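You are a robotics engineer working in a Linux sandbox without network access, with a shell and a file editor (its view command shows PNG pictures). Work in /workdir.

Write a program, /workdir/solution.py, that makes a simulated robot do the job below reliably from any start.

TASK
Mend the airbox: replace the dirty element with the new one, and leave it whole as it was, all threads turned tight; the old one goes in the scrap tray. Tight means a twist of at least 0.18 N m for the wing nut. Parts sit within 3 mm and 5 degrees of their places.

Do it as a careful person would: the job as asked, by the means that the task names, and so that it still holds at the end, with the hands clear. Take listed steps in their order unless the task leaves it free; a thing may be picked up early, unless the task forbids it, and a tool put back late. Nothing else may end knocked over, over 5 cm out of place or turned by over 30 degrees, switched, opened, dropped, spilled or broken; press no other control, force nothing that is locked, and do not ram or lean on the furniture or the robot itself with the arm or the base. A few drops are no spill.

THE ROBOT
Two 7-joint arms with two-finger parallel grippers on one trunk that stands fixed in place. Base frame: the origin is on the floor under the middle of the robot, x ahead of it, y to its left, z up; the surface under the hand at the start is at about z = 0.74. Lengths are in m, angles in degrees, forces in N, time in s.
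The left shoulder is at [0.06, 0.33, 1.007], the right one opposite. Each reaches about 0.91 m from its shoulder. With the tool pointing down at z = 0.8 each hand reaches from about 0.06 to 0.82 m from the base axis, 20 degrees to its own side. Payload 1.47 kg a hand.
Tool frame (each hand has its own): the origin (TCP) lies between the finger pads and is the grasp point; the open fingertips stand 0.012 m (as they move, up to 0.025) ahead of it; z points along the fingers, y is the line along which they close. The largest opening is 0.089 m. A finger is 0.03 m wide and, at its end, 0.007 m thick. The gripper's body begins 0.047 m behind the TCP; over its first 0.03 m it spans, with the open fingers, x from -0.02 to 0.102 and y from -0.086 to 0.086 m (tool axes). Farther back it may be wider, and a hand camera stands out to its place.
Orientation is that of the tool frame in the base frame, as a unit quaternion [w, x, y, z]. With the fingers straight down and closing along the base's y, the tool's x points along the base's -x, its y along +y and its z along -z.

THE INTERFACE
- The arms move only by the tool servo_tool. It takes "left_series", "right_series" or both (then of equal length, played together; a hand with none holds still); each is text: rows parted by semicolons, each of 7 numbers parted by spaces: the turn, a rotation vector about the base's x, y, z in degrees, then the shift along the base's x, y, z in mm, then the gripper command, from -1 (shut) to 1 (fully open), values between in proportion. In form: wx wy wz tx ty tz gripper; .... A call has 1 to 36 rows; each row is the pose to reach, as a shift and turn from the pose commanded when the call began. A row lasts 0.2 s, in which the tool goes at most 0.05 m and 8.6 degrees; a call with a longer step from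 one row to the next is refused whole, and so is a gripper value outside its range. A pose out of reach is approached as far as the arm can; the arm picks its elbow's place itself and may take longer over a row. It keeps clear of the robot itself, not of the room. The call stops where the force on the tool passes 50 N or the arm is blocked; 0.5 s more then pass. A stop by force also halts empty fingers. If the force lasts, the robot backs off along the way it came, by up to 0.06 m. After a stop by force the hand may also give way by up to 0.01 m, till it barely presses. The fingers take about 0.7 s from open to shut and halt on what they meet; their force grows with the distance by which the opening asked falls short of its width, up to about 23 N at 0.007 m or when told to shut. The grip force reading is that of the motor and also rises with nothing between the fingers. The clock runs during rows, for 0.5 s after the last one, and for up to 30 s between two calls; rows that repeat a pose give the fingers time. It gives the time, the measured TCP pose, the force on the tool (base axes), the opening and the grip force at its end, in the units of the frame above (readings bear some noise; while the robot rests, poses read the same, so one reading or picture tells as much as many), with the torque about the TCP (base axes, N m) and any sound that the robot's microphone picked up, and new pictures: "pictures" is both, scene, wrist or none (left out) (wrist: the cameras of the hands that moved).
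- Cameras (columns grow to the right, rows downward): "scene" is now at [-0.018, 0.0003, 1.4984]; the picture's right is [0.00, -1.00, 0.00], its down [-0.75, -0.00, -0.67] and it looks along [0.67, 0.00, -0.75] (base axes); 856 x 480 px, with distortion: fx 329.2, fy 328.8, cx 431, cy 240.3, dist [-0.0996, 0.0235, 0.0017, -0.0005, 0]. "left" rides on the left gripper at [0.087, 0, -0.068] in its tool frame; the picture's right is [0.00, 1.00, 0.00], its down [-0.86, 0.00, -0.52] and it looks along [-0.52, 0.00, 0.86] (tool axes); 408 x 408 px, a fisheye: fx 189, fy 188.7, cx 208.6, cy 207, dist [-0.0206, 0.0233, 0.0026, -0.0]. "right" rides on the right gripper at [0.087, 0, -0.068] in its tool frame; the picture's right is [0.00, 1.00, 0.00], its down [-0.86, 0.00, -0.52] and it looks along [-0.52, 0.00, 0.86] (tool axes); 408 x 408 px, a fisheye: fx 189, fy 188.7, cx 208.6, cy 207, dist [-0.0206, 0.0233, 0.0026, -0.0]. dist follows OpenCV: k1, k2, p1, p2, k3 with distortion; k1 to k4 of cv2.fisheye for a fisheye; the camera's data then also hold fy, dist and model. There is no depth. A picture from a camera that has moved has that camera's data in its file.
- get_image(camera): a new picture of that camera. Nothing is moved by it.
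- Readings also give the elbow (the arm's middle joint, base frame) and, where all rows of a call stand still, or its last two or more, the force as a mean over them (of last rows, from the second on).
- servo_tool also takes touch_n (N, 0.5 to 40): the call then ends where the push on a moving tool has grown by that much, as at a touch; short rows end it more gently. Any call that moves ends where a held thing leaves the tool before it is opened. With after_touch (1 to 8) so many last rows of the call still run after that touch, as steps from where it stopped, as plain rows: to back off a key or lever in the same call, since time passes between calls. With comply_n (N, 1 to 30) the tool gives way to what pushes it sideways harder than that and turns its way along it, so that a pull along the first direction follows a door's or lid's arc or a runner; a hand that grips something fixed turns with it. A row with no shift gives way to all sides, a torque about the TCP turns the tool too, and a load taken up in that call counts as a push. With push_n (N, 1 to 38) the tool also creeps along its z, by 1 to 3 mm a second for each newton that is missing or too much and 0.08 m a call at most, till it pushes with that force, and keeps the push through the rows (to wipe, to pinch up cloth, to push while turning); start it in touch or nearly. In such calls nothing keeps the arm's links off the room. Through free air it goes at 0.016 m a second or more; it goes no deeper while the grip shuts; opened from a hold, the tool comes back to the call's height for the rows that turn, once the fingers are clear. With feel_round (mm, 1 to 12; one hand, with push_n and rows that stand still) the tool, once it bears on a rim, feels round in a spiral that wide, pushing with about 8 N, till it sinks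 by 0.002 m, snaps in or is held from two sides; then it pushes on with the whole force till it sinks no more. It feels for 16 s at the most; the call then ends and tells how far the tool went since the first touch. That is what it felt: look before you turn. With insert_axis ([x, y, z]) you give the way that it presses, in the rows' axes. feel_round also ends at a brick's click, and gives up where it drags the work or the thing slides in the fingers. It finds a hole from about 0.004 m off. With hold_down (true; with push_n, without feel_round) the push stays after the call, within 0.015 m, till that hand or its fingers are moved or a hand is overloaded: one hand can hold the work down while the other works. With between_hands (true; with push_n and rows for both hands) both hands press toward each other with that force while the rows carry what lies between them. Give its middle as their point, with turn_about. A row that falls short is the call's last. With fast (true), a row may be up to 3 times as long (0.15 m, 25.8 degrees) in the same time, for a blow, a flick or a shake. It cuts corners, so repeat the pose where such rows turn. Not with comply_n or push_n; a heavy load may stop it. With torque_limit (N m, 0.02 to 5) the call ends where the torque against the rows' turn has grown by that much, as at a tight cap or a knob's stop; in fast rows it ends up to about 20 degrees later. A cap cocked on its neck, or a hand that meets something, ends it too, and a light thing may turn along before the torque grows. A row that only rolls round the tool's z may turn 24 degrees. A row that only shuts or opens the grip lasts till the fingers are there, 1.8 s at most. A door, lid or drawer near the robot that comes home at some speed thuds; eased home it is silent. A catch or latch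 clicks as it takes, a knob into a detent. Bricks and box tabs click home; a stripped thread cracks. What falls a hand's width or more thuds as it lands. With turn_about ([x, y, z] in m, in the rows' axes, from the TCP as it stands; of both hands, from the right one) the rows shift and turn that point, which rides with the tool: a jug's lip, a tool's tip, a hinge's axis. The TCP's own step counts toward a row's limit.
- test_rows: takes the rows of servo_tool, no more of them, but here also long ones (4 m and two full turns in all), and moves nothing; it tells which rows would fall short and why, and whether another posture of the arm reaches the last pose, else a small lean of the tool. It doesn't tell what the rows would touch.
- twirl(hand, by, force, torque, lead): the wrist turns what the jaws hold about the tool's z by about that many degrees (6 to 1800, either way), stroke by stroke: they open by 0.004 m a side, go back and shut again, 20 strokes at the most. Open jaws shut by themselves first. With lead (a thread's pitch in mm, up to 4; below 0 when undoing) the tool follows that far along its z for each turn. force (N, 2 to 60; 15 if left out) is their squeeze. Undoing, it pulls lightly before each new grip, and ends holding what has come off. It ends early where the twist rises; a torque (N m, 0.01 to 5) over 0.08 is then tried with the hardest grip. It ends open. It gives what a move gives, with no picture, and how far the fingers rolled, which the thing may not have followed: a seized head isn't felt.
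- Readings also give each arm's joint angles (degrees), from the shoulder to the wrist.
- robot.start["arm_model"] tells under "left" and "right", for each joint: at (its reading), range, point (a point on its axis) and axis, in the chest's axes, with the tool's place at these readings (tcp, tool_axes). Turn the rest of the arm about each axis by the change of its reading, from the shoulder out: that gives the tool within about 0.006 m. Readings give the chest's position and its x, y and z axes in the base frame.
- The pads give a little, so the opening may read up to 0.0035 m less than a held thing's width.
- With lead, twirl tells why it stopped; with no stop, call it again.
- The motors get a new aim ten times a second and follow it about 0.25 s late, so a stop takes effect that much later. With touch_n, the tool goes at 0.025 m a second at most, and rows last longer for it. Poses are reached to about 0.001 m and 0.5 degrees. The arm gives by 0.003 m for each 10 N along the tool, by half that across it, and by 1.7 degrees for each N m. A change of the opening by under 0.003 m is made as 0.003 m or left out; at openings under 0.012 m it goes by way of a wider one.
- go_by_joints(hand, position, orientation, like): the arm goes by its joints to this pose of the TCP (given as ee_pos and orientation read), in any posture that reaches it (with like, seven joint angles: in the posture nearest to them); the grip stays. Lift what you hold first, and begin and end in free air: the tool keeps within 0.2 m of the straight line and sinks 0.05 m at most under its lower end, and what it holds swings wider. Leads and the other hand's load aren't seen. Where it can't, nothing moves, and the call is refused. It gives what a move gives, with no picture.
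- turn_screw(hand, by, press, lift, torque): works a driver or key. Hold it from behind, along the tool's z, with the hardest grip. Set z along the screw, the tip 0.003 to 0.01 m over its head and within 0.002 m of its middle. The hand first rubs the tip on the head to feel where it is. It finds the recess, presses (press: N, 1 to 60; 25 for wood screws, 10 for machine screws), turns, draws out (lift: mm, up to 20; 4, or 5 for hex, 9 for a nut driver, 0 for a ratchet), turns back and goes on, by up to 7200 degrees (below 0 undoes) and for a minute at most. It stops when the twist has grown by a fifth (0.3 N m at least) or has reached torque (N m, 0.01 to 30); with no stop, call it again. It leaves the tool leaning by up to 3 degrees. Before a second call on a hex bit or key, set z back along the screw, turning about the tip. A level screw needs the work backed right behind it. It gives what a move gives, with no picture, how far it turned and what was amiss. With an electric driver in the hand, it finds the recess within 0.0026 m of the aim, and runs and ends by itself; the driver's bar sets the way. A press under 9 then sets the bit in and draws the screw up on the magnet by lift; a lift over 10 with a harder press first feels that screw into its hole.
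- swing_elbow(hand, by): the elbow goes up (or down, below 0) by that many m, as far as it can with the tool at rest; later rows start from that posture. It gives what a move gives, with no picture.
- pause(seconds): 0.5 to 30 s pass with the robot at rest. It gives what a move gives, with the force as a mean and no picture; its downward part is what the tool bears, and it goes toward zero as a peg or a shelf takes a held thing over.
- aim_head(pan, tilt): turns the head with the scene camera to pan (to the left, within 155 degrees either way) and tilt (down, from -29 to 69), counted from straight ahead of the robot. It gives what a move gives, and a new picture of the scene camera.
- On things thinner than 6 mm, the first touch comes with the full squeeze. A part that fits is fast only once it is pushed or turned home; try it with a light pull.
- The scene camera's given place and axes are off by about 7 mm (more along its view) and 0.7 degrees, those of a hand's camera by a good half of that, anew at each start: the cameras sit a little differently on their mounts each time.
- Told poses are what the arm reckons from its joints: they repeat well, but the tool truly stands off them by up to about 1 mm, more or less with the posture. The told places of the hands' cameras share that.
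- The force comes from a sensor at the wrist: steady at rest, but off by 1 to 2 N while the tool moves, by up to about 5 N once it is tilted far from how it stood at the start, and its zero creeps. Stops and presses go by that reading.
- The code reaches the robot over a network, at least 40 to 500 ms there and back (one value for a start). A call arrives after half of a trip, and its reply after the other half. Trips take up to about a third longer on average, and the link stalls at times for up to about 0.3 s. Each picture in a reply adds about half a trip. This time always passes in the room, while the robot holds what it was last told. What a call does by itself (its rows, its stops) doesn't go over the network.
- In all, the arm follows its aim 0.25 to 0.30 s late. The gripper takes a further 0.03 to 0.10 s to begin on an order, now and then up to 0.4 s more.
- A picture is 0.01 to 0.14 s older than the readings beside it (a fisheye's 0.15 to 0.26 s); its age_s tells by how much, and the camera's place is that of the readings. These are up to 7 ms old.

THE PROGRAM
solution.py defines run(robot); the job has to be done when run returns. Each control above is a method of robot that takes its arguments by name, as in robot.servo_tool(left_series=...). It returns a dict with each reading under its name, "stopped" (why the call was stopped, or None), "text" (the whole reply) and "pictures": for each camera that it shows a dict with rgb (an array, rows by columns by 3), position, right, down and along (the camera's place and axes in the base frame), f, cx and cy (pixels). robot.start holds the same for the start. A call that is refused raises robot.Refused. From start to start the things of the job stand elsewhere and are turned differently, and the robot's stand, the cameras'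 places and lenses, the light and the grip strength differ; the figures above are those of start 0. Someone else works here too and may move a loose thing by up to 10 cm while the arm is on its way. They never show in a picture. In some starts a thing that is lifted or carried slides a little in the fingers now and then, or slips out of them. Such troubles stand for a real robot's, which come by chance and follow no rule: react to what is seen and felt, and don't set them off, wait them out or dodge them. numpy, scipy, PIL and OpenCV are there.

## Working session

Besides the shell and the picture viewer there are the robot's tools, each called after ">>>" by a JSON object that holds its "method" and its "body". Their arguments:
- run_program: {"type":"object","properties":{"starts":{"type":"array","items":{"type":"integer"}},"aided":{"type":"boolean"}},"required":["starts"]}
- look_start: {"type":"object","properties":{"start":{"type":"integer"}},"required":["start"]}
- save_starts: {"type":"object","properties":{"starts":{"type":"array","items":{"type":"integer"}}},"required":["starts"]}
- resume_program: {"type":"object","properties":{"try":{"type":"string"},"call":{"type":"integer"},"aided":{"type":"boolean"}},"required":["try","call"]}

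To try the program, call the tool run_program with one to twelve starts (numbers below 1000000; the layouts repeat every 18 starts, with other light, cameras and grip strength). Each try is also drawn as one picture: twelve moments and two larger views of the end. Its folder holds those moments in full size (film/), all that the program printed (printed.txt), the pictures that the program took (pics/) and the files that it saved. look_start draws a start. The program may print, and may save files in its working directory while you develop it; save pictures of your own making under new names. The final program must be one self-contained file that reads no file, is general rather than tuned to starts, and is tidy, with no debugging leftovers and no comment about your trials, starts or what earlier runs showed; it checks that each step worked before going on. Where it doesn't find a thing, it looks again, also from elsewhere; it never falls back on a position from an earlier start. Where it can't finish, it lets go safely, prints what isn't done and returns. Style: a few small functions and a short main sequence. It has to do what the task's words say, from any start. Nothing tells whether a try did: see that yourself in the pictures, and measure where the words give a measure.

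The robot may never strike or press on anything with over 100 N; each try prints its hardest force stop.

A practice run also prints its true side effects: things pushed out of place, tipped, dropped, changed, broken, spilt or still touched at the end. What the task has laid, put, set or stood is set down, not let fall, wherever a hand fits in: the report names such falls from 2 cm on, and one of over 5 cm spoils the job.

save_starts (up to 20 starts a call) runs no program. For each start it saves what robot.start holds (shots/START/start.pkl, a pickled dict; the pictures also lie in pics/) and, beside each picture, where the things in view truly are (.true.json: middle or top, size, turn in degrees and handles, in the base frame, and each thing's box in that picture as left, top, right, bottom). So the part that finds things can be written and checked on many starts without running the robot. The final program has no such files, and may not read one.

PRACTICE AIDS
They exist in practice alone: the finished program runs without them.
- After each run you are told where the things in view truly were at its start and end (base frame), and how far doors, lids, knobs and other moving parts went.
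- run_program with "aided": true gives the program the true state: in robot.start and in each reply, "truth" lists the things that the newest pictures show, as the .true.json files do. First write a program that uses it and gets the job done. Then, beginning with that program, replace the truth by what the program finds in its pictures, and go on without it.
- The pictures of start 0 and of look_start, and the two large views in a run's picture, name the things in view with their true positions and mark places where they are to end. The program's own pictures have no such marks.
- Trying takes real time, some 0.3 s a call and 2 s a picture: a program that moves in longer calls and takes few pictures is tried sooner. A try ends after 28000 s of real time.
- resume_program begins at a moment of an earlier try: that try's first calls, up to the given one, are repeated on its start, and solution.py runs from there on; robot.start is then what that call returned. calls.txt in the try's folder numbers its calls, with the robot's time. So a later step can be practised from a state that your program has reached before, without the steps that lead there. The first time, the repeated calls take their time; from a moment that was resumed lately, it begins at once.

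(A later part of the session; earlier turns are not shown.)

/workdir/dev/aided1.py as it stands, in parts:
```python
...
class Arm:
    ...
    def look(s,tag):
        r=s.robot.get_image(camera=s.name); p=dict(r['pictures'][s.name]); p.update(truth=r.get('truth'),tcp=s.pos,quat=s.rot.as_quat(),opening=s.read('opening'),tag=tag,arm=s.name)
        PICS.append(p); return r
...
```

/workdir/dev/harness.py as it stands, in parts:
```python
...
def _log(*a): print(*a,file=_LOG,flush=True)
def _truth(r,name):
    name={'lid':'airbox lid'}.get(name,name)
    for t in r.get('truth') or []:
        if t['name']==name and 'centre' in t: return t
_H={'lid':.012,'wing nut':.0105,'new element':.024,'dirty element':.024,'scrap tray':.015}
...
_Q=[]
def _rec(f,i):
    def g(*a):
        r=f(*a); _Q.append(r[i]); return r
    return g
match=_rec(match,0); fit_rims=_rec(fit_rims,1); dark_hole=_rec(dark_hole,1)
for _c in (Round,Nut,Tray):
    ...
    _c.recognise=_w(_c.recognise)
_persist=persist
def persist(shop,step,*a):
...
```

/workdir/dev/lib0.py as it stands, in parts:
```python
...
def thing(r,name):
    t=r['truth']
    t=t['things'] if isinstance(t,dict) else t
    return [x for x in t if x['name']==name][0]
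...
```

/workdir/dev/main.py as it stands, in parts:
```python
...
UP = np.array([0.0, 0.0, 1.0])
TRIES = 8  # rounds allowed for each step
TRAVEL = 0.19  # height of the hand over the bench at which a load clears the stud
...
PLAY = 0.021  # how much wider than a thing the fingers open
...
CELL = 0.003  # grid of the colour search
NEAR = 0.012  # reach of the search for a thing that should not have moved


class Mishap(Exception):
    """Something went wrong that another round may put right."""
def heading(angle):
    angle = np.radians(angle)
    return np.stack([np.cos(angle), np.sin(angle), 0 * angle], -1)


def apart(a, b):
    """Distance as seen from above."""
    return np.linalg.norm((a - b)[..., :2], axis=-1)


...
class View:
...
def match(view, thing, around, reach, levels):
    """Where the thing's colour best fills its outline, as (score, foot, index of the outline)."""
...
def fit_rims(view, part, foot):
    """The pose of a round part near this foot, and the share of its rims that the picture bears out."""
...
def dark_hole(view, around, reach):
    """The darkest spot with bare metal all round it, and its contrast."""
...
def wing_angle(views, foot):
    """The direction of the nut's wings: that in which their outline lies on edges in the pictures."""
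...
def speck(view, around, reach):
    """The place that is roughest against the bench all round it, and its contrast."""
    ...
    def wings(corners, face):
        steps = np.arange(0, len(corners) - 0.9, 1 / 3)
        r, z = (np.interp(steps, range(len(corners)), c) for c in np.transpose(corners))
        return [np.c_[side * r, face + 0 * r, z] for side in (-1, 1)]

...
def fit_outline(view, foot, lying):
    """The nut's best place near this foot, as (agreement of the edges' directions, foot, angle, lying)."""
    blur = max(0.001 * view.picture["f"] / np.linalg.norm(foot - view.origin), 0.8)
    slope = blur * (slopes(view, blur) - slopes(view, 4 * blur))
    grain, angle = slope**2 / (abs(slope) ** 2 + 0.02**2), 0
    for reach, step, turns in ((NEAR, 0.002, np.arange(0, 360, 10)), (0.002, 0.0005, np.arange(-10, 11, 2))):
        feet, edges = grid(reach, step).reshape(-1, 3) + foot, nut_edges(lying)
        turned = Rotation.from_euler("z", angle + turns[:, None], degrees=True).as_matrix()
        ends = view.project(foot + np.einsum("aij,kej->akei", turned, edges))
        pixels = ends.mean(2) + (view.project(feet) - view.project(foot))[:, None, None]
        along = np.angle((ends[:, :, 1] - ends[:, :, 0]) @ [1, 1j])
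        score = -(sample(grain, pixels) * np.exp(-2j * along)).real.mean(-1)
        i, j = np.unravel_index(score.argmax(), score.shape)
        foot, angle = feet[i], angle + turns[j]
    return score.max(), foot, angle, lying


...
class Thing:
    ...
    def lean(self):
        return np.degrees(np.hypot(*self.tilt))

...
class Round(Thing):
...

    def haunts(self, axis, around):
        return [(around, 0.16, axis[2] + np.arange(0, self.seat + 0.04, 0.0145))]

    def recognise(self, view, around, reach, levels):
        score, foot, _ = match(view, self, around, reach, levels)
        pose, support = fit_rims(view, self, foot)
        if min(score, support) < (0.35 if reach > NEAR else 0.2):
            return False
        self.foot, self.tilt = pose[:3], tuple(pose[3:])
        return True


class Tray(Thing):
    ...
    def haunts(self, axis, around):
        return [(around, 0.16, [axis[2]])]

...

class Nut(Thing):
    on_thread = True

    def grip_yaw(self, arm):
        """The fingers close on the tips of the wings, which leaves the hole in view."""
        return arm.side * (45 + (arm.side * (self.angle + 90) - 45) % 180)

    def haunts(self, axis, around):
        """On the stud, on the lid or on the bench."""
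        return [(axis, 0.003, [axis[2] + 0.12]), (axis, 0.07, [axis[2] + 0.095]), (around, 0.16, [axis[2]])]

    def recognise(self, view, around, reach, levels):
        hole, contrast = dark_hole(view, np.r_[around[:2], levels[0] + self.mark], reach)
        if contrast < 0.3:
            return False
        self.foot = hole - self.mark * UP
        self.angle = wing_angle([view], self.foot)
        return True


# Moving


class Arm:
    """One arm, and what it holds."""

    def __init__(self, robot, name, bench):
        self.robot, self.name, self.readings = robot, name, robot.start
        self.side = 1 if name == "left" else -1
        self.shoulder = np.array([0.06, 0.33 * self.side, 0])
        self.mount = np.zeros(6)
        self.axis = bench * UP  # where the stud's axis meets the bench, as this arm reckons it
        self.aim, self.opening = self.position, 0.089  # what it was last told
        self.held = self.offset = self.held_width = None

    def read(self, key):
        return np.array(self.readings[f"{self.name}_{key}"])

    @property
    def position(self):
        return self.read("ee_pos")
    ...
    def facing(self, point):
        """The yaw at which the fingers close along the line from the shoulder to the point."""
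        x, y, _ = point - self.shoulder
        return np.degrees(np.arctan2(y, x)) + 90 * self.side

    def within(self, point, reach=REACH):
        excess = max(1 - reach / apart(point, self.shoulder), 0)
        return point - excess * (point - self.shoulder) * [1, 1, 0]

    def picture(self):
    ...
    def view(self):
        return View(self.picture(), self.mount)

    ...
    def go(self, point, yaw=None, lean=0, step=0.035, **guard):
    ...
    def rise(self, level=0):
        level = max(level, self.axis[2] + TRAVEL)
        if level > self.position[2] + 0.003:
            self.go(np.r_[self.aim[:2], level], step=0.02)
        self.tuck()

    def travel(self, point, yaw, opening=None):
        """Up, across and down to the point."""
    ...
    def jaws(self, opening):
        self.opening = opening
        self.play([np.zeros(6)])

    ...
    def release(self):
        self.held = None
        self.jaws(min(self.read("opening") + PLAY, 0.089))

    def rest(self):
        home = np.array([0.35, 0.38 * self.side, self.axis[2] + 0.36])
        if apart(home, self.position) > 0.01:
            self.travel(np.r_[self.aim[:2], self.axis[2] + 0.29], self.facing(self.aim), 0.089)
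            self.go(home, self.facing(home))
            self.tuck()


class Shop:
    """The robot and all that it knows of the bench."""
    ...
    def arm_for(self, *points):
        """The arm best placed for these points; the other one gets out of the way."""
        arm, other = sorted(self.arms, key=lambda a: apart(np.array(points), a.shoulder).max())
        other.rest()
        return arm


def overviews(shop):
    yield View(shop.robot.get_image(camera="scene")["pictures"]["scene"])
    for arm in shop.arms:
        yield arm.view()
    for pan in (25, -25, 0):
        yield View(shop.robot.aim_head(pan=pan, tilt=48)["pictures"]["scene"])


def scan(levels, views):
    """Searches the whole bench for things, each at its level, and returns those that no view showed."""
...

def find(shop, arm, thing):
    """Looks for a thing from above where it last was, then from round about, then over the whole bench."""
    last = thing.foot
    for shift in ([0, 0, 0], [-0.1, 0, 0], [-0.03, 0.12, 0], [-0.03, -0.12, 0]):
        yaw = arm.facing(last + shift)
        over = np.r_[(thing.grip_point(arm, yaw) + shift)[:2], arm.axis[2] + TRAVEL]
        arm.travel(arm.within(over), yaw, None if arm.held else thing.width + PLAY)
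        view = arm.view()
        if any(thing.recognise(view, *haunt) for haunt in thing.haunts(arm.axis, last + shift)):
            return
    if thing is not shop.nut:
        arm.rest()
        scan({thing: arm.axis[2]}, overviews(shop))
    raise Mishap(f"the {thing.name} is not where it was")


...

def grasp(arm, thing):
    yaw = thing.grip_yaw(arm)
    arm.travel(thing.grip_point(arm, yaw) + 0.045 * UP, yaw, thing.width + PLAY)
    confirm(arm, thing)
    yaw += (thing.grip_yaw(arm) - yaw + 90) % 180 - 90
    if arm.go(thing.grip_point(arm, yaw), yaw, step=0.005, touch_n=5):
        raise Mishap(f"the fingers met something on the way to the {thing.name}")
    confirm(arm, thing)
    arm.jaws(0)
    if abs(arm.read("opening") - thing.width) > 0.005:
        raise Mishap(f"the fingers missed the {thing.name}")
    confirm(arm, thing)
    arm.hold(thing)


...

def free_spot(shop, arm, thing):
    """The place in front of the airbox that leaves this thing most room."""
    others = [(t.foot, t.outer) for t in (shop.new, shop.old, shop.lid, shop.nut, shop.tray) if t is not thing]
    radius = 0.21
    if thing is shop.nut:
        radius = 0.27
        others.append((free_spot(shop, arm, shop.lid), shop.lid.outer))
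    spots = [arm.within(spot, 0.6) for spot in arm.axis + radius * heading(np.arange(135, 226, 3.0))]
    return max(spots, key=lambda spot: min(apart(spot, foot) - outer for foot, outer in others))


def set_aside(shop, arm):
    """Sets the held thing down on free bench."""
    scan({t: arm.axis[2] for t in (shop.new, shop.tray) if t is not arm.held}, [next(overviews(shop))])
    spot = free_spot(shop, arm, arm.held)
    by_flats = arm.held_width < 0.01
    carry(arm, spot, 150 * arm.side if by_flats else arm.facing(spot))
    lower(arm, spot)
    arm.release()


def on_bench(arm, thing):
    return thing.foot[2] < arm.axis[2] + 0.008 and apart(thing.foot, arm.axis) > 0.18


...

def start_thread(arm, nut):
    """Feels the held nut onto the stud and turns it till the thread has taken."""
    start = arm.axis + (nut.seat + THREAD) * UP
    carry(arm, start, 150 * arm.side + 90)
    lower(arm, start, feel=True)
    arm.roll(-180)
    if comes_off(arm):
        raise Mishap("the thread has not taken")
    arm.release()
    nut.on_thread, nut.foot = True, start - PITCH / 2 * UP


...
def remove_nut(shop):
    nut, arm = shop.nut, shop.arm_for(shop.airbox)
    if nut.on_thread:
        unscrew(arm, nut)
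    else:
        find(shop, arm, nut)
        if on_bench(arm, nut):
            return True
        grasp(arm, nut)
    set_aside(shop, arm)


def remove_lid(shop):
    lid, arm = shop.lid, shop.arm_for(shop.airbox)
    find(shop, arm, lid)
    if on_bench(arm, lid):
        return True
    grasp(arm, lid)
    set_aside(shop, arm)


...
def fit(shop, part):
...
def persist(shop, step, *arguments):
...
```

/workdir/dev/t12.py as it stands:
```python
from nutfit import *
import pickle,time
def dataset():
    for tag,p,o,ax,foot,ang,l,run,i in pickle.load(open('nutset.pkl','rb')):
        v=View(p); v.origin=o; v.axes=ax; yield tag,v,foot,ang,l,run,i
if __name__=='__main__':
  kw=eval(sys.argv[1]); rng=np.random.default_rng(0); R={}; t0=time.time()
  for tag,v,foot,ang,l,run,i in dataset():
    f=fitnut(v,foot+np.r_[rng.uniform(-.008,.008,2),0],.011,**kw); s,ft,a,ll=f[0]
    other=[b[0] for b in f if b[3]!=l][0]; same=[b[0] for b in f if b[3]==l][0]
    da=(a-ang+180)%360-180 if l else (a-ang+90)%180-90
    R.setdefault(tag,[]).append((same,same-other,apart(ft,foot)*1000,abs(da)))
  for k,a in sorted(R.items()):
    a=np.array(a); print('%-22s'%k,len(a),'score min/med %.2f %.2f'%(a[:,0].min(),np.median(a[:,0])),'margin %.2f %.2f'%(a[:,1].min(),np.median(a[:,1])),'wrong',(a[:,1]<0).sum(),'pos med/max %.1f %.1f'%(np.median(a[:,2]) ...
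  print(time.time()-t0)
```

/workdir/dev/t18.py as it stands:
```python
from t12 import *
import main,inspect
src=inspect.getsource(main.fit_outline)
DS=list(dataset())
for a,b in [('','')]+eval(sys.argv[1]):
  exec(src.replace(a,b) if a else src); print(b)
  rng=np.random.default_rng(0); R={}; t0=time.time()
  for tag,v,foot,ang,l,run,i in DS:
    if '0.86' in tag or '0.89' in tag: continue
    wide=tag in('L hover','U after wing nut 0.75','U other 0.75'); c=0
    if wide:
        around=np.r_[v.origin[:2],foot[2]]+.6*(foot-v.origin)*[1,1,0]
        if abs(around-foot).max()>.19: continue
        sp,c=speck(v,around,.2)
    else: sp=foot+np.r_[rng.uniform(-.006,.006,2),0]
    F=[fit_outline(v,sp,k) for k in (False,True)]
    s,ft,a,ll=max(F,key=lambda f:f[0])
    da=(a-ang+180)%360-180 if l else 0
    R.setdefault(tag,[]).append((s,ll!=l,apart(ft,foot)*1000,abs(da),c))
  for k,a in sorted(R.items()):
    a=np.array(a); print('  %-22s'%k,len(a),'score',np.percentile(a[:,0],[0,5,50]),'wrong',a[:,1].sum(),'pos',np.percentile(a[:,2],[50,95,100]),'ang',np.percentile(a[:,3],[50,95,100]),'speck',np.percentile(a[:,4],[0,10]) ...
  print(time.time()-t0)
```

```bash
cd /workdir/dev; sed -i 's/exec(src.replace(a,b) if a else src)/exec(src.replace(a,b) if a else src,main.__dict__); fit_outline=main.fit_outline/' t18.py; python3 t18.py "[('(NEAR, 0.002, np.arange(0, 360, 10))','(NEAR, 0.0015, np.arange(0, 360, 6))'),('max(0.001 *','max(0.0014 *'),('max(0.001 *','max(0.0007 *')]"
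```

```text
  L at                   24 score [0.41 0.41 0.59] wrong 0.0 pos [1.95 6.16 8.1 ] ang [  1.5  123.85 132.  ] speck [0. 0.]
  L hover                48 score [0.34 0.37 0.6 ] wrong 1.0 pos [ 1.33  2.32 10.61] ang [ 1.  5. 25.] speck [1.16 1.23]
  L mid                  72 score [0.33 0.42 0.66] wrong 0.0 pos [1.27 2.24 4.68] ang [ 1.  3. 15.] speck [0. 0.]
  L pre                  24 score [0.54 0.55 0.59] wrong 0.0 pos [1.28 2.6  2.79] ang [1.   3.85 4.  ] speck [0. 0.]
  U after wing nut 0.75  6 score [0.48 0.52 0.64] wrong 0.0 pos [1.61 2.28 2.32] ang [0. 0. 0.] speck [1.35 1.44]
  U at wing nut 0.75     6 score [0.59 0.6  0.63] wrong 0.0 pos [1.91 2.59 2.61] ang [0. 0. 0.] speck [0. 0.]
  U held wing nut 0.76   6 score [0.42 0.43 0.46] wrong 0.0 pos [1.17 1.75 1.85] ang [0. 0. 0.] speck [0. 0.]
  U other 0.75           71 score [0.34 0.45 0.59] wrong 0.0 pos [1.6  3.08 3.62] ang [0. 0. 0.] speck [1.04 1.22]
  U pre wing nut 0.75    12 score [0.64 0.64 0.71] wrong 0.0 pos [1.55 2.15 2.36] ang [0. 0. 0.] speck [0. 0.]
31.02287220954895
(NEAR, 0.0015, np.arange(0, 360, 6))
  L at                   24 score [0.41 0.47 0.6 ] wrong 0.0 pos [1.47 2.68 6.2 ] ang [  1.    6.4 117. ] speck [0. 0.]
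  L hover                48 score [0.36 0.38 0.6 ] wrong 1.0 pos [ 1.33  2.07 10.37] ang [  1.     4.65 157.  ] speck [1.16 1.23]
  L mid                  72 score [0.33 0.42 0.66] wrong 0.0 pos [1.26 2.24 4.68] ang [ 1.  3. 15.] speck [0. 0.]
  L pre                  24 score [0.53 0.54 0.6 ] wrong 0.0 pos [1.31 2.6  2.79] ang [1.5 4.  4. ] speck [0. 0.]
  U after wing nut 0.75  6 score [0.48 0.51 0.64] wrong 0.0 pos [1.61 2.28 2.32] ang [0. 0. 0.] speck [1.35 1.44]
  U at wing nut 0.75     6 score [0.6  0.61 0.63] wrong 0.0 pos [2.13 2.44 2.52] ang [0. 0. 0.] speck [0. 0.]
  U held wing nut 0.76   6 score [0.45 0.45 0.47] wrong 0.0 pos [1.06 1.48 1.56] ang [0. 0. 0.] speck [0. 0.]
  U other 0.75           71 score [0.34 0.44 0.59] wrong 0.0 pos [1.53 3.08 3.62] ang [0. 0. 0.] speck [1.04 1.22]
  U pre wing nut 0.75    12 score [0.63 0.64 0.71] wrong 0.0 pos [1.55 2.18 2.36] ang [0. 0. 0.] speck [0. 0.]
60.449949502944946
max(0.0014 *
  L at                   24 score [0.42 0.44 0.59] wrong 0.0 pos [ 2.34  6.87 10.88] ang [  3.   130.35 139.  ] speck [0. 0.]
  L hover                48 score [0.37 0.39 0.62] wrong 1.0 pos [ 1.31  2.32 10.82] ang [  1.     5.65 171.  ] speck [1.16 1.23]
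  L mid                  72 score [0.34 0.42 0.67] wrong 0.0 pos [1.44 3.84 8.13] ang [  1.    10.25 120.  ] speck [0. 0.]
  L pre                  24 score [0.52 0.53 0.57] wrong 0.0 pos [1.47 2.61 2.79] ang [ 3.    6.85 14.  ] speck [0. 0.]
  U after wing nut 0.75  6 score [0.44 0.46 0.61] wrong 0.0 pos [1.61 2.28 2.32] ang [0. 0. 0.] speck [1.35 1.44]
  U at wing nut 0.75     6 score [0.55 0.55 0.57] wrong 0.0 pos [2.06 3.25 3.26] ang [0. 0. 0.] speck [0. 0.]
  U held wing nut 0.76   6 score [0.37 0.37 0.45] wrong 0.0 pos [1.52 1.91 1.97] ang [0. 0. 0.] speck [0. 0.]
  U other 0.75           71 score [0.33 0.41 0.56] wrong 1.0 pos [ 1.61  3.39 18.36] ang [0. 0. 0.] speck [1.04 1.22]
  U pre wing nut 0.75    12 score [0.56 0.56 0.64] wrong 0.0 pos [1.68 3.62 3.95] ang [0. 0. 0.] speck [0. 0.]
30.612149238586426
max(0.0007 *
  L at                   24 score [0.35 0.38 0.54] wrong 0.0 pos [1.38 4.08 7.35] ang [  1.    11.85 128.  ] speck [0. 0.]
  L hover                48 score [0.34 0.37 0.6 ] wrong 1.0 pos [ 1.33  2.32 10.61] ang [ 1.  5. 25.] speck [1.16 1.23]
  L mid                  72 score [0.32 0.41 0.65] wrong 1.0 pos [1.24 2.61 8.95] ang [  1.   3. 147.] speck [0. 0.]
  L pre                  24 score [0.49 0.51 0.58] wrong 0.0 pos [1.33 2.18 2.31] ang [1.   2.85 4.  ] speck [0. 0.]
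  U after wing nut 0.75  6 score [0.48 0.52 0.64] wrong 0.0 pos [1.61 2.28 2.32] ang [0. 0. 0.] speck [1.35 1.44]
  U at wing nut 0.75     6 score [0.63 0.64 0.67] wrong 0.0 pos [1.91 2.59 2.61] ang [0. 0. 0.] speck [0. 0.]
  U held wing nut 0.76   6 score [0.48 0.49 0.53] wrong 0.0 pos [1.06 1.54 1.56] ang [0. 0. 0.] speck [0. 0.]
  U other 0.75           71 score [0.34 0.45 0.59] wrong 0.0 pos [1.6  3.08 3.62] ang [0. 0. 0.] speck [1.04 1.22]
  U pre wing nut 0.75    12 score [0.66 0.68 0.73] wrong 0.0 pos [1.55 2.   2.03] ang [0. 0. 0.] speck [0. 0.]
30.847673654556274
```

```bash
cd /workdir; python3 - <<'E'
s=open('dev/main.py').read()
def rep(a,b):
    global s
    assert s.count(a)==1,(s.count(a),a); s=s.replace(a,b)
def between(a,b,new):
    global s
    i=s.index(a); j=s.index(b,i); s=s[:i]+new+s[j:]
rep("(NEAR, 0.002, np.arange(0, 360, 10)), (0.002, 0.0005, np.arange(-10, 11, 2))","(NEAR, 0.0015, np.arange(0, 360, 6)), (0.002, 0.0005, np.arange(-6, 7, 2))")
rep("NEAR = 0.012  # reach of the search for a thing that should not have moved\n","NEAR, FAR = 0.012, 0.16  # reach of the search for a thing that should not have moved, and for one that may have\n")
rep('''    def haunts(self, axis, around):
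        return [(around, 0.16, axis[2] + np.arange(0, self.seat + 0.04, 0.0145))]

    def recognise(self, view, around, reach, levels):
        score, foot, _ = match(view, self, around, reach, levels)
        pose, support = fit_rims(view, self, foot)
        if min(score, support) < (0.35 if reach > NEAR else 0.2):
            return False
        self.foot, self.tilt = pose[:3], tuple(pose[3:])
        return True
''','''    def by_rims(self, view, around, reach, levels, least):
        score, foot, _ = match(view, self, around, reach, levels)
        pose, support = fit_rims(view, self, foot)
        if min(score, support) < least:
            return False
        self.foot, self.tilt = pose[:3], tuple(pose[3:])
        return True

    def search(self, view, axis, around):
        return self.by_rims(view, around, FAR, axis[2] + np.arange(0, self.seat + 0.04, 0.0145), 0.35)

    def check(self, view):
        return self.by_rims(view, self.foot, NEAR, [self.foot[2]], 0.2)
''')
rep('''    def haunts(self, axis, around):
        return [(around, 0.16, [axis[2]])]

    def recognise(self, view, around, reach, levels):
        score, foot, index = match(view, self, around, reach, levels)
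''','''    def search(self, view, axis, around):
        score, foot, index = match(view, self, around, FAR, [axis[2]])
''')
between("class Nut(Thing):","# Moving",'''class Nut(Thing):
    on_thread, lying = True, False

    def grip_yaw(self, arm):
        """The fingers close on the tips of the wings. Lying wings have to point to the camera's side."""
        least, period = (arm.side * arm.facing(self.foot) - 92, 360) if self.lying else (45, 180)
        return arm.side * (least + (arm.side * (self.angle - 90) - least) % period)

    def grip_point(self, arm, yaw):
        return self.foot + (0.025 if self.lying else self.grip) * UP

    def by_hole(self, view, around, reach):
        hole, contrast = dark_hole(view, around + self.mark * UP, reach)
        if contrast < 0.3:
            return False
        self.foot, self.lying = hole - self.mark * UP, False
        self.angle = wing_angle([view], self.foot)
        return True

    def by_outline(self, view, around):
        score, foot, angle, lying = max((fit_outline(view, around, lying) for lying in (False, True)),
                                        key=lambda fit: fit[0])
        if score < 0.3 or not lying:
            return score >= 0.3 and self.by_hole(view, foot, 0.005)
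        self.foot, self.angle, self.lying = foot, angle, True
        return True

    def search(self, view, axis, around):
        """On free bench, on the stud, on the lid, or on the bench close by something else."""
        around = np.r_[around[:2], axis[2]]
        spot, contrast = speck(view, around, FAR)
        return (contrast > 0.95 and self.by_outline(view, spot)
                or self.by_hole(view, axis + 0.12 * UP, 0.003) or self.by_hole(view, axis + 0.095 * UP, 0.07)
                or self.by_hole(view, around, FAR) and self.by_outline(view, self.foot))

    def check(self, view):
        return self.by_outline(view, self.foot) if self.lying else self.by_hole(view, self.foot, NEAR)


''')
rep('''        excess = max(1 - reach / apart(point, self.shoulder), 0)
        return point - excess * (point - self.shoulder) * [1, 1, 0]
''','''        """The nearest point that is neither too far from the shoulder nor too close to it."""
        distance = apart(point, self.shoulder)
        return point + (np.clip(distance, 0.25, reach) / distance - 1) * (point - self.shoulder) * [1, 1, 0]
''')
between("def find(","def grasp(",'''def look(arm, thing, spot):
    """Searches for a thing from above a spot."""
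    yaw = arm.facing(spot)
    over = np.r_[(spot + thing.grip_point(arm, yaw) - thing.foot)[:2], arm.axis[2] + TRAVEL]
    arm.travel(arm.within(over), yaw, None if arm.held else thing.width + PLAY)
    return thing.search(arm.view(), arm.axis, spot)


def find(shop, arm, thing):
    """Looks for a thing where it last was, then round about, then everywhere, until it is right below."""
    last = thing.foot
    spots = last + np.array([[0, 0, 0], [-0.1, 0, 0], [-0.03, 0.12, 0], [-0.03, -0.12, 0]])
    if thing is shop.nut:
        spots = [*spots, *(arm.axis + 0.25 * heading(np.arange(90, 271, 45)))]
    for spot in spots:
        for _ in range(3):
            if not look(arm, thing, spot):
                break
            if apart(thing.foot, spot) < 0.03:
                return
            spot = thing.foot
    thing.foot = last
    if thing is not shop.nut:
        arm.rest()
        scan({thing: arm.axis[2]}, overviews(shop))
    raise Mishap(f"the {thing.name} is not where it was")


def confirm(arm, thing):
    """Looks again at a thing that should not have moved."""
    last = thing.foot
    if not thing.check(arm.view()) or apart(thing.foot, last) > 0.007:
        raise Mishap(f"the {thing.name} has moved")


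''')
rep('''def start_thread(arm, nut):''','''def stand_up(arm):
    """Tips the hand that holds a lying nut till the flange faces down, and sets the nut on the bench."""
    spot, yaw = np.array([arm.axis[0] - 0.21, 0, arm.axis[2]]), 90 * arm.side
    arm.travel(spot + TRAVEL * UP, yaw)
    arm.go(spot + 0.1 * UP, yaw, lean=70, step=0.02)
    arm.go(spot + 0.045 * UP, yaw, lean=70, step=0.02)
    arm.go(spot + 0.005 * UP, yaw, lean=70, step=0.003, touch_n=3)
    arm.release()
    arm.go(arm.aim + 0.08 * UP, yaw, lean=70)


def start_thread(arm, nut):''')
rep('''        grasp(arm, nut)
        start_thread(arm, nut)
''','''        grasp(arm, nut)
        if nut.lying:
            return stand_up(arm)
        start_thread(arm, nut)
''')
open('dev/main.py','w').write(s)

h=open('dev/harness.py').read()
i=h.index("match=_rec("); j=h.index("_persist=persist")
h=h[:i]+'''match=_rec(match,0); fit_rims=_rec(fit_rims,1); dark_hole=_rec(dark_hole,1); speck=_rec(speck,1); fit_outline=_rec(fit_outline,0)
def _w(f):
    def g(self,view,*a):
        _Q.clear(); ok=f(self,view,*a); t=_truth(_T,self.name)
        _log('  SEE',self.name,bool(ok),f.__name__,'q',*['%.2f'%q for q in _Q],self.foot*1000,'lean %.1f ang %.0f'%(self.lean(),self.angle),'LYING' if getattr(self,'lying',0) else '',t and ('err',(self.foot+_H[self.name]*UP-t['centre'])*1000,t['yaw'],t['tilt']))
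        return ok
    return g
for _c in (Round,Nut,Tray):
    _c.search=_w(_c.search)
    if _c is not Tray: _c.check=_w(_c.check)
'''+h[j:]
open('dev/harness.py','w').write(h)
E
cat > dev/e8.py <<'E'

def run(robot):
    """Lays the nut down somewhere (or drops it), then lets the real recovery stand it up."""
    shop=Shop(robot); rng=np.random.default_rng(int(abs(robot.start['left_ee_pos'][0])*1e6))
    persist(shop,survey); persist(shop,remove_nut); nut=shop.nut
    def tr(A):
        r=robot.get_image(camera=A.name); t=[t for t in r['truth'] if t['name']=='wing nut']; return t and (t[0]['centre'],t[0]['tilt'])
    def upright(shop):
        arm=shop.arm_for(nut.foot,shop.airbox); find(shop,arm,nut); grasp(arm,nut)
        if nut.lying: return stand_up(arm)
        return True
    persist(shop,upright)
    for i in range(4):
        A=[a for a in shop.arms if a.held]
        if not A: print('not held'); break
        A=A[0]
        try:
            c=A.within(A.axis+rng.uniform(.2,.25)*heading(180+rng.uniform(-20,40)),.6); y=A.facing(c)+A.side*rng.uniform(0,120)
            A.travel(c+.19*UP,y); A.go(c+rng.uniform(.1,.17)*UP,y,rng.uniform(20,45))
            A.held=None; A.jaws(.06); A.rise()
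        except Mishap as e: print('setup',e)
        t=tr(A); ok=persist(shop,upright); print(i,'dropped at',c.round(2),'->',t,'recovered',ok,flush=True)
E
cat dev/main.py dev/harness.py dev/e8.py > solution.py; python3 -m pyflakes dev/main.py 2>&1 | head; awk 'length>120' dev/main.py
```

```text
python3.13: No module named pyflakes
```

>>> {"method": "run_program", "body": {"starts": [23,26,1,16,6], "aided": true}}

```text
start 23: the program ran to its end; ended at 722 s after 367 calls; force stops 8, the hardest at 77 N; side effects: cleaner lid is still touched; picture: runs/026_start23/film.png
truly, at the start (base frame, m): new element middle [0.569, 0.103, 0.764], turned -56.0 degrees; airbox lid middle [0.575, -0.1, 0.839], turned -90.0 degrees; wing nut middle [0.575, -0.1, 0.861], turned -90.0 degrees; dirty element middle [0.575, -0.1, 0.808], turned -90.0 degrees; scrap tray top [0.595, -0.36, 0.744], turned -90.0 degrees
truly, at the end (base frame, m): new element middle [0.569, 0.103, 0.764], turned -56.0 degrees; airbox lid middle [0.576, -0.1, 0.839], turned -88.0 degrees; wing nut middle [0.504, -0.082, 0.746], turned 77.0 degrees; dirty element middle [0.575, -0.099, 0.808], turned -88.0 degrees; scrap tray top [0.595, -0.36, 0.744], turned -90.0 degrees; scrap tray middle [0.595, -0.36, 0.755], turned -90.0 degrees; leaflet middle [0.883, -0.18, 0.873], turned -86.0 degrees
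0 dropped at [ 0.3 -0.1  0.7] -> ([0.296, -0.013, 0.746], 116) recovered True
Trying again: the wing nut slipped out of the fingers
Trying again: the wing nut slipped out of the fingers
Trying again: the wing nut slipped out of the fingers
Trying again: the right hand fell short
1 dropped at [ 0.3 -0.   0.7] -> ([0.34, 0.217, 0.746], 116) recovered True
2 dropped at [ 0.4 -0.1  0.7] -> ([0.435, -0.044, 0.746], 116) recovered True
Trying again: stopped in row 6 (right hand): the force on the tool passed its limit at 58 N (the readings are from after the stop); the commanded pose is now the measured one
Trying again: stopped in row 6 (right hand): the force on the tool passed its limit at 58 N (the readings are from after the stop); the commanded pose is now the measured one
Trying again: stopped in row 6 (right hand): the force on the tool passed its limit at 56 N (the readings are from after the stop); the commanded pose is now the measured one
Trying again: stopped in row 6 (right hand): the force on the tool passed its limit at 70 N (the readings are from after the stop); the commanded pose is now the measured one
Trying again: stopped in row 6 (right hand): the force on the tool passed its limit at 77 N (the readings are from after the stop); the commanded pose is now the measured one
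Trying again: stopped in row 6 (right hand): the force on the tool passed its limit at 58 N (the readings are from after the stop); the commanded pose is now the measured one
Trying again: stopped in row 6 (right hand): the force on the tool passed its limit at 57 N (the readings are from after the stop); the commanded pose is now the measured one
Trying again: stopped in row 6 (right hand): the force on the tool passed its limit at 75 N (the readings are from after the stop); the commanded pose is now the measured one
3 dropped at [ 0.3 -0.1  0.7] -> ([0.504, -0.082, 0.746], 116) recovered False

start 26: the program ran to its end; ended at 527 s after 273 calls; force stops 0; side effects: cleaner nut is still touched; picture: runs/026_start26/film.png
truly, at the start (base frame, m): new element middle [0.729, 0.397, 0.764], turned -30.0 degrees; airbox lid middle [0.675, 0.1, 0.839], turned -90.0 degrees; wing nut middle [0.675, 0.1, 0.861], turned -90.0 degrees; dirty element middle [0.675, 0.1, 0.808], turned -90.0 degrees; scrap tray top [0.695, -0.16, 0.744], turned -90.0 degrees
truly, at the end (base frame, m): new element middle [0.729, 0.397, 0.764], turned -30.0 degrees; airbox lid middle [0.675, 0.1, 0.839], turned -90.0 degrees; wing nut middle [0.464, -0.006, 0.751], turned 180.0 degrees; dirty element middle [0.675, 0.1, 0.808], turned -90.0 degrees; scrap tray top [0.695, -0.16, 0.744], turned -90.0 degrees; scrap tray middle [0.695, -0.16, 0.755], turned -90.0 degrees
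Trying again: the wing nut has moved
0 dropped at [0.5 0.1 0.7] -> ([0.517, -0.016, 0.746], 116) recovered True
1 dropped at [0.5 0.1 0.7] -> ([0.501, -0.01, 0.746], 116) recovered True
2 dropped at [0.5 0.  0.7] -> ([0.534, -0.092, 0.746], 116) recovered True
3 dropped at [0.5 0.1 0.7] -> ([0.509, -0.096, 0.746], 116) recovered True

start 1: the program ran to its end; ended at 604 s after 295 calls; force stops 0; side effects: cleaner scrap is still touched; picture: runs/026_start1/film.png
truly, at the start (base frame, m): new element middle [0.628, 0.079, 0.764], turned -70.0 degrees; airbox lid middle [0.625, -0.1, 0.839], turned -90.0 degrees; wing nut middle [0.625, -0.1, 0.861], turned -90.0 degrees; dirty element middle [0.625, -0.1, 0.808], turned -90.0 degrees; scrap tray top [0.645, -0.36, 0.744], turned -90.0 degrees
truly, at the end (base frame, m): new element middle [0.628, 0.079, 0.764], turned -70.0 degrees; airbox lid middle [0.625, -0.1, 0.839], turned -90.0 degrees; wing nut middle [0.571, -0.236, 0.75], turned 132.0 degrees; dirty element middle [0.625, -0.1, 0.808], turned -90.0 degrees; scrap tray top [0.645, -0.36, 0.744], turned -90.0 degrees; scrap tray middle [0.645, -0.36, 0.755], turned -90.0 degrees; leaflet middle [0.908, -0.137, 0.873], turned -87.0 degrees
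Trying again: the wing nut slipped out of the fingers
0 dropped at [ 0.4 -0.1  0.7] -> ([0.466, 0.025, 0.746], 116) recovered True
Trying again: the wing nut slipped out of the fingers
Trying again: the wing nut slipped out of the fingers
1 dropped at [ 0.4 -0.   0.7] -> ([0.424, 0.128, 0.746], 116) recovered True
Trying again: the fingers met something on the way to the wing nut
Trying again: the fingers met something on the way to the wing nut
Trying again: the fingers met something on the way to the wing nut
Trying again: the fingers met something on the way to the wing nut
Trying again: the fingers met something on the way to the wing nut
Trying again: the fingers met something on the way to the wing nut
Trying again: the fingers met something on the way to the wing nut
Trying again: the fingers met something on the way to the wing nut
2 dropped at [ 0.5 -0.2  0.7] -> ([0.571, -0.236, 0.75], 0) recovered False
not held

start 16: the program ran to its end; ended at 519 s after 248 calls; force stops 0; side effects: cleaner nut is still touched; picture: runs/026_start16/film.png
truly, at the start (base frame, m): new element middle [0.483, 0.215, 0.764], turned -33.0 degrees; airbox lid middle [0.575, 0.0, 0.839], turned -90.0 degrees; wing nut middle [0.575, 0.0, 0.861], turned -90.0 degrees; dirty element middle [0.575, 0.0, 0.808], turned -90.0 degrees; scrap tray top [0.595, -0.26, 0.744], turned -90.0 degrees; scrap tray middle [0.595, -0.26, 0.755], turned -90.0 degrees; leaflet middle [0.811, 0.098, 0.873], turned -95.0 degrees
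truly, at the end (base frame, m): new element middle [0.485, 0.218, 0.764], turned -33.0 degrees; airbox lid middle [0.575, 0.0, 0.839], turned -90.0 degrees; wing nut middle [0.371, 0.0, 0.751], turned 19.0 degrees; dirty element middle [0.575, 0.0, 0.808], turned -90.0 degrees; scrap tray middle [0.595, -0.26, 0.755], turned -90.0 degrees; leaflet middle [0.811, 0.098, 0.873], turned -95.0 degrees
Trying again: the wing nut slipped out of the fingers
Trying again: the wing nut has moved
0 dropped at [ 0.3 -0.   0.7] -> ([0.319, 0.088, 0.75], 0) recovered True
1 dropped at [0.4 0.  0.7] -> ([0.495, 0.084, 0.75], 0) recovered True
Trying again: the fingers met something on the way to the wing nut
Trying again: the fingers met something on the way to the wing nut
2 dropped at [0.3 0.  0.7] -> ([0.427, 0.121, 0.75], 0) recovered True
3 dropped at [0.3 0.1 0.7] -> ([0.238, 0.227, 0.746], 116) recovered True

start 6: the program ran to its end; ended at 567 s after 282 calls; force stops 0; side effects: cleaner lid is still touched; picture: runs/026_start6/film.png
truly, at the start (base frame, m): new element middle [0.564, 0.325, 0.764], turned 38.0 degrees; airbox lid middle [0.675, 0.1, 0.839], turned -90.0 degrees; wing nut middle [0.675, 0.1, 0.861], turned -90.0 degrees; dirty element middle [0.675, 0.1, 0.808], turned -90.0 degrees; scrap tray top [0.695, -0.16, 0.744], turned -90.0 degrees
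truly, at the end (base frame, m): new element middle [0.564, 0.325, 0.764], turned 38.0 degrees; airbox lid middle [0.675, 0.1, 0.839], turned -36.0 degrees; wing nut middle [0.588, 0.133, 0.75], turned -178.0 degrees; dirty element middle [0.674, 0.1, 0.808], turned -80.0 degrees; scrap tray top [0.695, -0.16, 0.744], turned -90.0 degrees; scrap tray middle [0.695, -0.16, 0.755], turned -90.0 degrees; leaflet middle [0.939, 0.231, 0.873], turned -74.0 degrees
Trying again: the wing nut has moved
0 dropped at [0.5 0.2 0.7] -> ([0.474, 0.023, 0.746], 116) recovered True
1 dropped at [ 0.5 -0.   0.7] -> ([0.516, -0.103, 0.746], 116) recovered True
2 dropped at [ 0.5 -0.   0.7] -> ([0.545, -0.16, 0.75], 0) recovered True
Trying again: the fingers met something on the way to the wing nut
Trying again: the fingers met something on the way to the wing nut
Trying again: the fingers met something on the way to the wing nut
Trying again: the fingers met something on the way to the wing nut
Trying again: the fingers met something on the way to the wing nut
Trying again: the fingers met something on the way to the wing nut
Trying again: the fingers met something on the way to the wing nut
Trying again: the fingers met something on the way to the wing nut
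3 dropped at [0.4 0.2 0.7] -> ([0.588, 0.133, 0.75], 0) recovered False
```

```bash
cd /workdir; python3 - <<'E'
s=open('dev/main.py').read()
def rep(a,b):
    global s
    assert s.count(a)==1,(s.count(a),a); s=s.replace(a,b)
def between(a,b,new):
    global s
    i=s.index(a); j=s.index(b,i); s=s[:i]+new+s[j:]
rep("TRIES = 8 ","TRIES = 10 ")
rep('''        least, period = (arm.side * arm.facing(self.foot) - 92, 360) if self.lying else (45, 180)
        return arm.side * (least + (arm.side * (self.angle - 90) - least) % period)
''','''        if self.lying:
            return arm.wrist_allows(self.angle - 90, self.foot)
        return arm.side * (45 + (arm.side * (self.angle + 90) - 45) % 180)
''')
rep('''    def within(self, point''','''    def wrist_allows(self, yaw, point):
        """The same yaw, give or take whole turns, that the wrist can reach over this point."""
        middle = self.facing(point) + 88 * self.side
        return middle + (yaw - middle + 180) % 360 - 180

    def within(self, point''')
rep('''    arm.travel(thing.grip_point(arm, yaw) + 0.045 * UP, yaw, thing.width + PLAY)
    confirm(arm, thing)
    yaw += (thing.grip_yaw(arm) - yaw + 90) % 180 - 90
    if arm.go(thing.grip_point(arm, yaw), yaw, step=0.005, touch_n=5):
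        raise Mishap(f"the fingers met something on the way to the {thing.name}")
    confirm(arm, thing)
''','''    point = thing.grip_point(arm, yaw)
    arm.travel(np.r_[point[:2], max(point[2] + 0.045, arm.axis[2] + TRAVEL)], yaw, thing.width + PLAY)
    for height in (0.045, 0):
        if arm.go(thing.grip_point(arm, yaw) + height * UP, yaw, step=0.005, touch_n=5):
            raise Mishap(f"the fingers met something on the way to the {thing.name}")
        confirm(arm, thing)
        yaw += (thing.grip_yaw(arm) - yaw + 90) % 180 - 90
''')
between("def free_spot(","def set_aside(",'''def room(shop, thing, spot):
    """How far the spot is from everything but this thing."""
    others = (shop.new, shop.old, shop.lid, shop.nut, shop.tray)
    return min(apart(spot, other.foot) - other.outer for other in others if other is not thing)


def free_spot(shop, arm, thing):
    """The place in front of the airbox that leaves this thing most room. The nut leaves the lid's place free."""
    radius, kept = (0.27, free_spot(shop, arm, shop.lid)) if thing is shop.nut else (0.21, np.inf)
    spots = [arm.within(spot, 0.6) for spot in arm.axis + radius * heading(np.arange(135, 226, 3.0))]
    return max(spots, key=lambda spot: min(room(shop, thing, spot), apart(spot, kept) - shop.lid.outer))


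''')
rep('''def on_bench(arm, thing):
    return thing.foot[2] < arm.axis[2] + 0.008 and apart(thing.foot, arm.axis) > 0.18
''','''def on_bench(arm, thing):
    return thing.foot[2] < arm.axis[2] + 0.008
''')
rep('''    if on_bench(arm, lid):
''','''    if on_bench(arm, lid) and apart(lid.foot, arm.axis) > 0.18:
''')
rep('''def stand_up(arm):''','''def pull_clear(shop, arm, nut):
    """Draws the nut out from beside the airbox or the tray, with the hand leaning away from them."""
    away = max(np.arange(0, 360, 10.0), key=lambda angle: room(shop, nut, nut.foot + 0.05 * heading(angle)))
    point, yaw = nut.foot + 0.008 * heading(away) + 0.031 * UP, arm.wrist_allows(away + 180, nut.foot)
    arm.travel(point + 0.16 * UP, yaw, nut.width + PLAY)
    arm.go(arm.aim, yaw, lean=-20)
    if arm.go(point, yaw, lean=-20, step=0.005, touch_n=5):
        raise Mishap("there is no room for the fingers beside the wing nut")
    arm.jaws(0)
    arm.go(point + 0.1 * heading(away), yaw, lean=-20, step=0.005, touch_n=5)
    nut.foot = nut.foot + arm.position - point
    arm.jaws(nut.width + PLAY)


def stand_up(arm):''')
rep('''        find(shop, arm, nut)
        grasp(arm, nut)
        if nut.lying:
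''','''        find(shop, arm, nut)
        if on_bench(arm, nut) and min(apart(nut.foot, arm.axis), apart(nut.foot, shop.tray.foot) + 0.02) < 0.18:
            return pull_clear(shop, arm, nut)
        grasp(arm, nut)
        if nut.lying:
''')
open('dev/main.py','w').write(s)
E
cat > dev/e9.py <<'E'

def run(robot):
    """Puts the nut close to the airbox or tray, then lets the real recovery fetch it."""
    shop=Shop(robot); rng=np.random.default_rng(int(abs(robot.start['left_ee_pos'][0])*1e6))
    persist(shop,survey); persist(shop,remove_nut); nut=shop.nut
    def tr(A):
        r=robot.get_image(camera=A.name); t=[t for t in r['truth'] if t['name']=='wing nut']; return t and (t[0]['centre'],t[0]['tilt'],round(float(apart(np.array(t[0]['centre']),A.axis)),3))
    def upright(shop):
        arm=shop.arm_for(nut.foot,shop.airbox); find(shop,arm,nut)
        if on_bench(arm, nut) and min(apart(nut.foot, arm.axis), apart(nut.foot, shop.tray.foot) + 0.02) < 0.18:
            _log('PULL'); return pull_clear(shop, arm, nut)
        grasp(arm,nut)
        if nut.lying: return stand_up(arm)
        return True
    persist(shop,upright)
    for i in range(4):
        A=[a for a in shop.arms if a.held]
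        if not A: print('not held'); break
        A=A[0]
        try:
            a=rng.uniform(160,235); c=A.axis+rng.uniform(.1,.15)*heading(a); y=A.wrist_allows(a+180,c)
            A.travel(c+.19*UP,y); A.go(c+.19*UP,y,-25); A.go(c+(.045,.09)[i%2]*UP,y,-25,touch_n=3)
            A.held=None; A.jaws(.06); A.go(c+.19*UP,y,-25); A.go(c+.19*UP+.05*heading(a))
        except Mishap as e: print('setup',e)
        t=tr(A); ok=persist(shop,upright); print(i,'dropped ->',t,'recovered',ok,flush=True)
E
cat dev/main.py dev/harness.py dev/e9.py > solution.py; awk 'length>120' dev/main.py
```

```text
(no output)
```

>>> {"method": "run_program", "body": {"starts": [23,26,1,16,6], "aided": true}}

```text
start 23: the program ran to its end; ended at 627 s after 358 calls; force stops 0; side effects: none; picture: runs/027_start23/film.png
truly, at the start (base frame, m): new element middle [0.569, 0.103, 0.764], turned -56.0 degrees; airbox lid middle [0.575, -0.1, 0.839], turned -90.0 degrees; wing nut middle [0.575, -0.1, 0.861], turned -90.0 degrees; dirty element middle [0.575, -0.1, 0.808], turned -90.0 degrees; scrap tray top [0.595, -0.36, 0.744], turned -90.0 degrees
truly, at the end (base frame, m): new element middle [0.569, 0.103, 0.764], turned -56.0 degrees; airbox lid middle [0.575, -0.1, 0.839], turned -90.0 degrees; wing nut middle [0.501, -0.096, 0.746], turned 87.0 degrees; dirty element middle [0.575, -0.1, 0.808], turned -90.0 degrees; scrap tray top [0.595, -0.36, 0.744], turned -90.0 degrees; scrap tray middle [0.595, -0.36, 0.755], turned -90.0 degrees; leaflet middle [0.883, -0.18, 0.873], turned -86.0 degrees
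0 dropped -> ([0.484, -0.117, 0.75], 0, 0.092) recovered True
Trying again: the wing nut is not where it was
Trying again: the wing nut is not where it was
Trying again: the wing nut is not where it was
Trying again: the wing nut is not where it was
Trying again: the wing nut is not where it was
Trying again: the wing nut is not where it was
Trying again: the wing nut is not where it was
Trying again: the wing nut is not where it was
Trying again: the wing nut is not where it was
Trying again: the wing nut is not where it was
1 dropped -> ([0.501, -0.096, 0.746], 116, 0.074) recovered False
not held

start 26: the program ran to its end; ended at 493 s after 220 calls; force stops 0; side effects: cleaner lid is still touched; picture: runs/027_start26/film.png
truly, at the start (base frame, m): new element middle [0.729, 0.397, 0.764], turned -30.0 degrees; airbox lid middle [0.675, 0.1, 0.839], turned -90.0 degrees; wing nut middle [0.675, 0.1, 0.861], turned -90.0 degrees; dirty element middle [0.675, 0.1, 0.808], turned -90.0 degrees; scrap tray top [0.695, -0.16, 0.744], turned -90.0 degrees
truly, at the end (base frame, m): new element middle [0.729, 0.397, 0.764], turned -30.0 degrees; airbox lid middle [0.675, 0.1, 0.839], turned -90.0 degrees; wing nut middle [0.602, 0.075, 0.75], turned 80.0 degrees; dirty element middle [0.676, 0.1, 0.808], turned -91.0 degrees; scrap tray top [0.695, -0.16, 0.744], turned -90.0 degrees; scrap tray middle [0.695, -0.16, 0.755], turned -90.0 degrees; leaflet middle [0.96, 0.007, 0.873], turned -82.0 degrees
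0 dropped -> ([0.579, 0.084, 0.75], 0, 0.097) recovered True
Trying again: there is no room for the fingers beside the wing nut
Trying again: there is no room for the fingers beside the wing nut
Trying again: there is no room for the fingers beside the wing nut
Trying again: there is no room for the fingers beside the wing nut
Trying again: there is no room for the fingers beside the wing nut
Trying again: there is no room for the fingers beside the wing nut
Trying again: there is no room for the fingers beside the wing nut
Trying again: there is no room for the fingers beside the wing nut
Trying again: there is no room for the fingers beside the wing nut
Trying again: there is no room for the fingers beside the wing nut
1 dropped -> ([0.602, 0.075, 0.75], 0, 0.077) recovered False
not held

start 1: the program ran to its end; ended at 691 s after 349 calls; force stops 0; side effects: none; picture: runs/027_start1/film.png
truly, at the start (base frame, m): new element middle [0.628, 0.079, 0.764], turned -70.0 degrees; airbox lid middle [0.625, -0.1, 0.839], turned -90.0 degrees; wing nut middle [0.625, -0.1, 0.861], turned -90.0 degrees; dirty element middle [0.625, -0.1, 0.808], turned -90.0 degrees; scrap tray top [0.645, -0.36, 0.744], turned -90.0 degrees
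truly, at the end (base frame, m): new element middle [0.628, 0.079, 0.764], turned -70.0 degrees; airbox lid middle [0.625, -0.1, 0.839], turned -90.0 degrees; wing nut middle [0.593, -0.126, 0.754], turned 129.0 degrees; dirty element middle [0.625, -0.1, 0.808], turned -90.0 degrees; scrap tray top [0.645, -0.36, 0.744], turned -90.0 degrees; scrap tray middle [0.645, -0.36, 0.755], turned -90.0 degrees; leaflet middle [0.908, -0.137, 0.873], turned -87.0 degrees
0 dropped -> ([0.566, -0.167, 0.75], 0, 0.089) recovered True
Trying again: the wing nut is not where it was
Trying again: the wing nut is not where it was
Trying again: the wing nut is not where it was
Trying again: the wing nut is not where it was
Trying again: the wing nut is not where it was
Trying again: the wing nut is not where it was
Trying again: the wing nut is not where it was
Trying again: the wing nut is not where it was
Trying again: the wing nut is not where it was
Trying again: the wing nut is not where it was
1 dropped -> ([0.593, -0.126, 0.754], 116, 0.041) recovered False
not held

start 16: the program ran to its end; ended at 640 s after 339 calls; force stops 0; side effects: none; picture: runs/027_start16/film.png
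truly, at the start (base frame, m): new element middle [0.483, 0.215, 0.764], turned -33.0 degrees; airbox lid middle [0.575, 0.0, 0.839], turned -90.0 degrees; wing nut middle [0.575, 0.0, 0.861], turned -90.0 degrees; dirty element middle [0.575, 0.0, 0.808], turned -90.0 degrees; scrap tray top [0.595, -0.26, 0.744], turned -90.0 degrees; scrap tray middle [0.595, -0.26, 0.755], turned -90.0 degrees; leaflet middle [0.811, 0.098, 0.873], turned -95.0 degrees
truly, at the end (base frame, m): new element middle [0.483, 0.215, 0.764], turned -33.0 degrees; airbox lid middle [0.575, 0.0, 0.839], turned -90.0 degrees; wing nut middle [0.511, -0.024, 0.751], turned 133.0 degrees; dirty element middle [0.575, 0.0, 0.808], turned -90.0 degrees; scrap tray top [0.595, -0.26, 0.744], turned -90.0 degrees; scrap tray middle [0.595, -0.26, 0.755], turned -90.0 degrees; leaflet middle [0.811, 0.098, 0.873], turned -95.0 degrees
0 dropped -> ([0.502, -0.064, 0.75], 0, 0.097) recovered True
Trying again: the wing nut is not where it was
Trying again: the wing nut is not where it was
Trying again: the wing nut is not where it was
Trying again: the wing nut is not where it was
Trying again: the wing nut is not where it was
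Trying again: the wing nut is not where it was
Trying again: the wing nut is not where it was
Trying again: the wing nut is not where it was
Trying again: the wing nut is not where it was
Trying again: the wing nut is not where it was
1 dropped -> ([0.511, -0.024, 0.751], 128, 0.068) recovered False
not held

start 6: the program ran to its end; ended at 636 s after 338 calls; force stops 0; side effects: none; picture: runs/027_start6/film.png
truly, at the start (base frame, m): new element middle [0.564, 0.325, 0.764], turned 38.0 degrees; airbox lid middle [0.675, 0.1, 0.839], turned -90.0 degrees; wing nut middle [0.675, 0.1, 0.861], turned -90.0 degrees; dirty element middle [0.675, 0.1, 0.808], turned -90.0 degrees; scrap tray top [0.695, -0.16, 0.744], turned -90.0 degrees
truly, at the end (base frame, m): new element middle [0.564, 0.325, 0.764], turned 38.0 degrees; airbox lid middle [0.675, 0.1, 0.839], turned -90.0 degrees; wing nut middle [0.62, 0.131, 0.753], turned -2.0 degrees; dirty element middle [0.675, 0.1, 0.808], turned -90.0 degrees; scrap tray top [0.695, -0.16, 0.744], turned -90.0 degrees; scrap tray middle [0.695, -0.16, 0.755], turned -90.0 degrees
0 dropped -> ([0.604, 0.044, 0.75], 0, 0.09) recovered True
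Trying again: the wing nut is not where it was
Trying again: the wing nut is not where it was
Trying again: the wing nut is not where it was
Trying again: the wing nut is not where it was
Trying again: the wing nut is not where it was
Trying again: the wing nut is not where it was
Trying again: the wing nut is not where it was
Trying again: the wing nut is not where it was
Trying again: the wing nut is not where it was
Trying again: the wing nut is not where it was
1 dropped -> ([0.62, 0.131, 0.753], 134, 0.063) recovered False
not held
```

```bash
cd /workdir; cat dev/main.py dev/harness.py > solution.py
```

```text
(no output)
```

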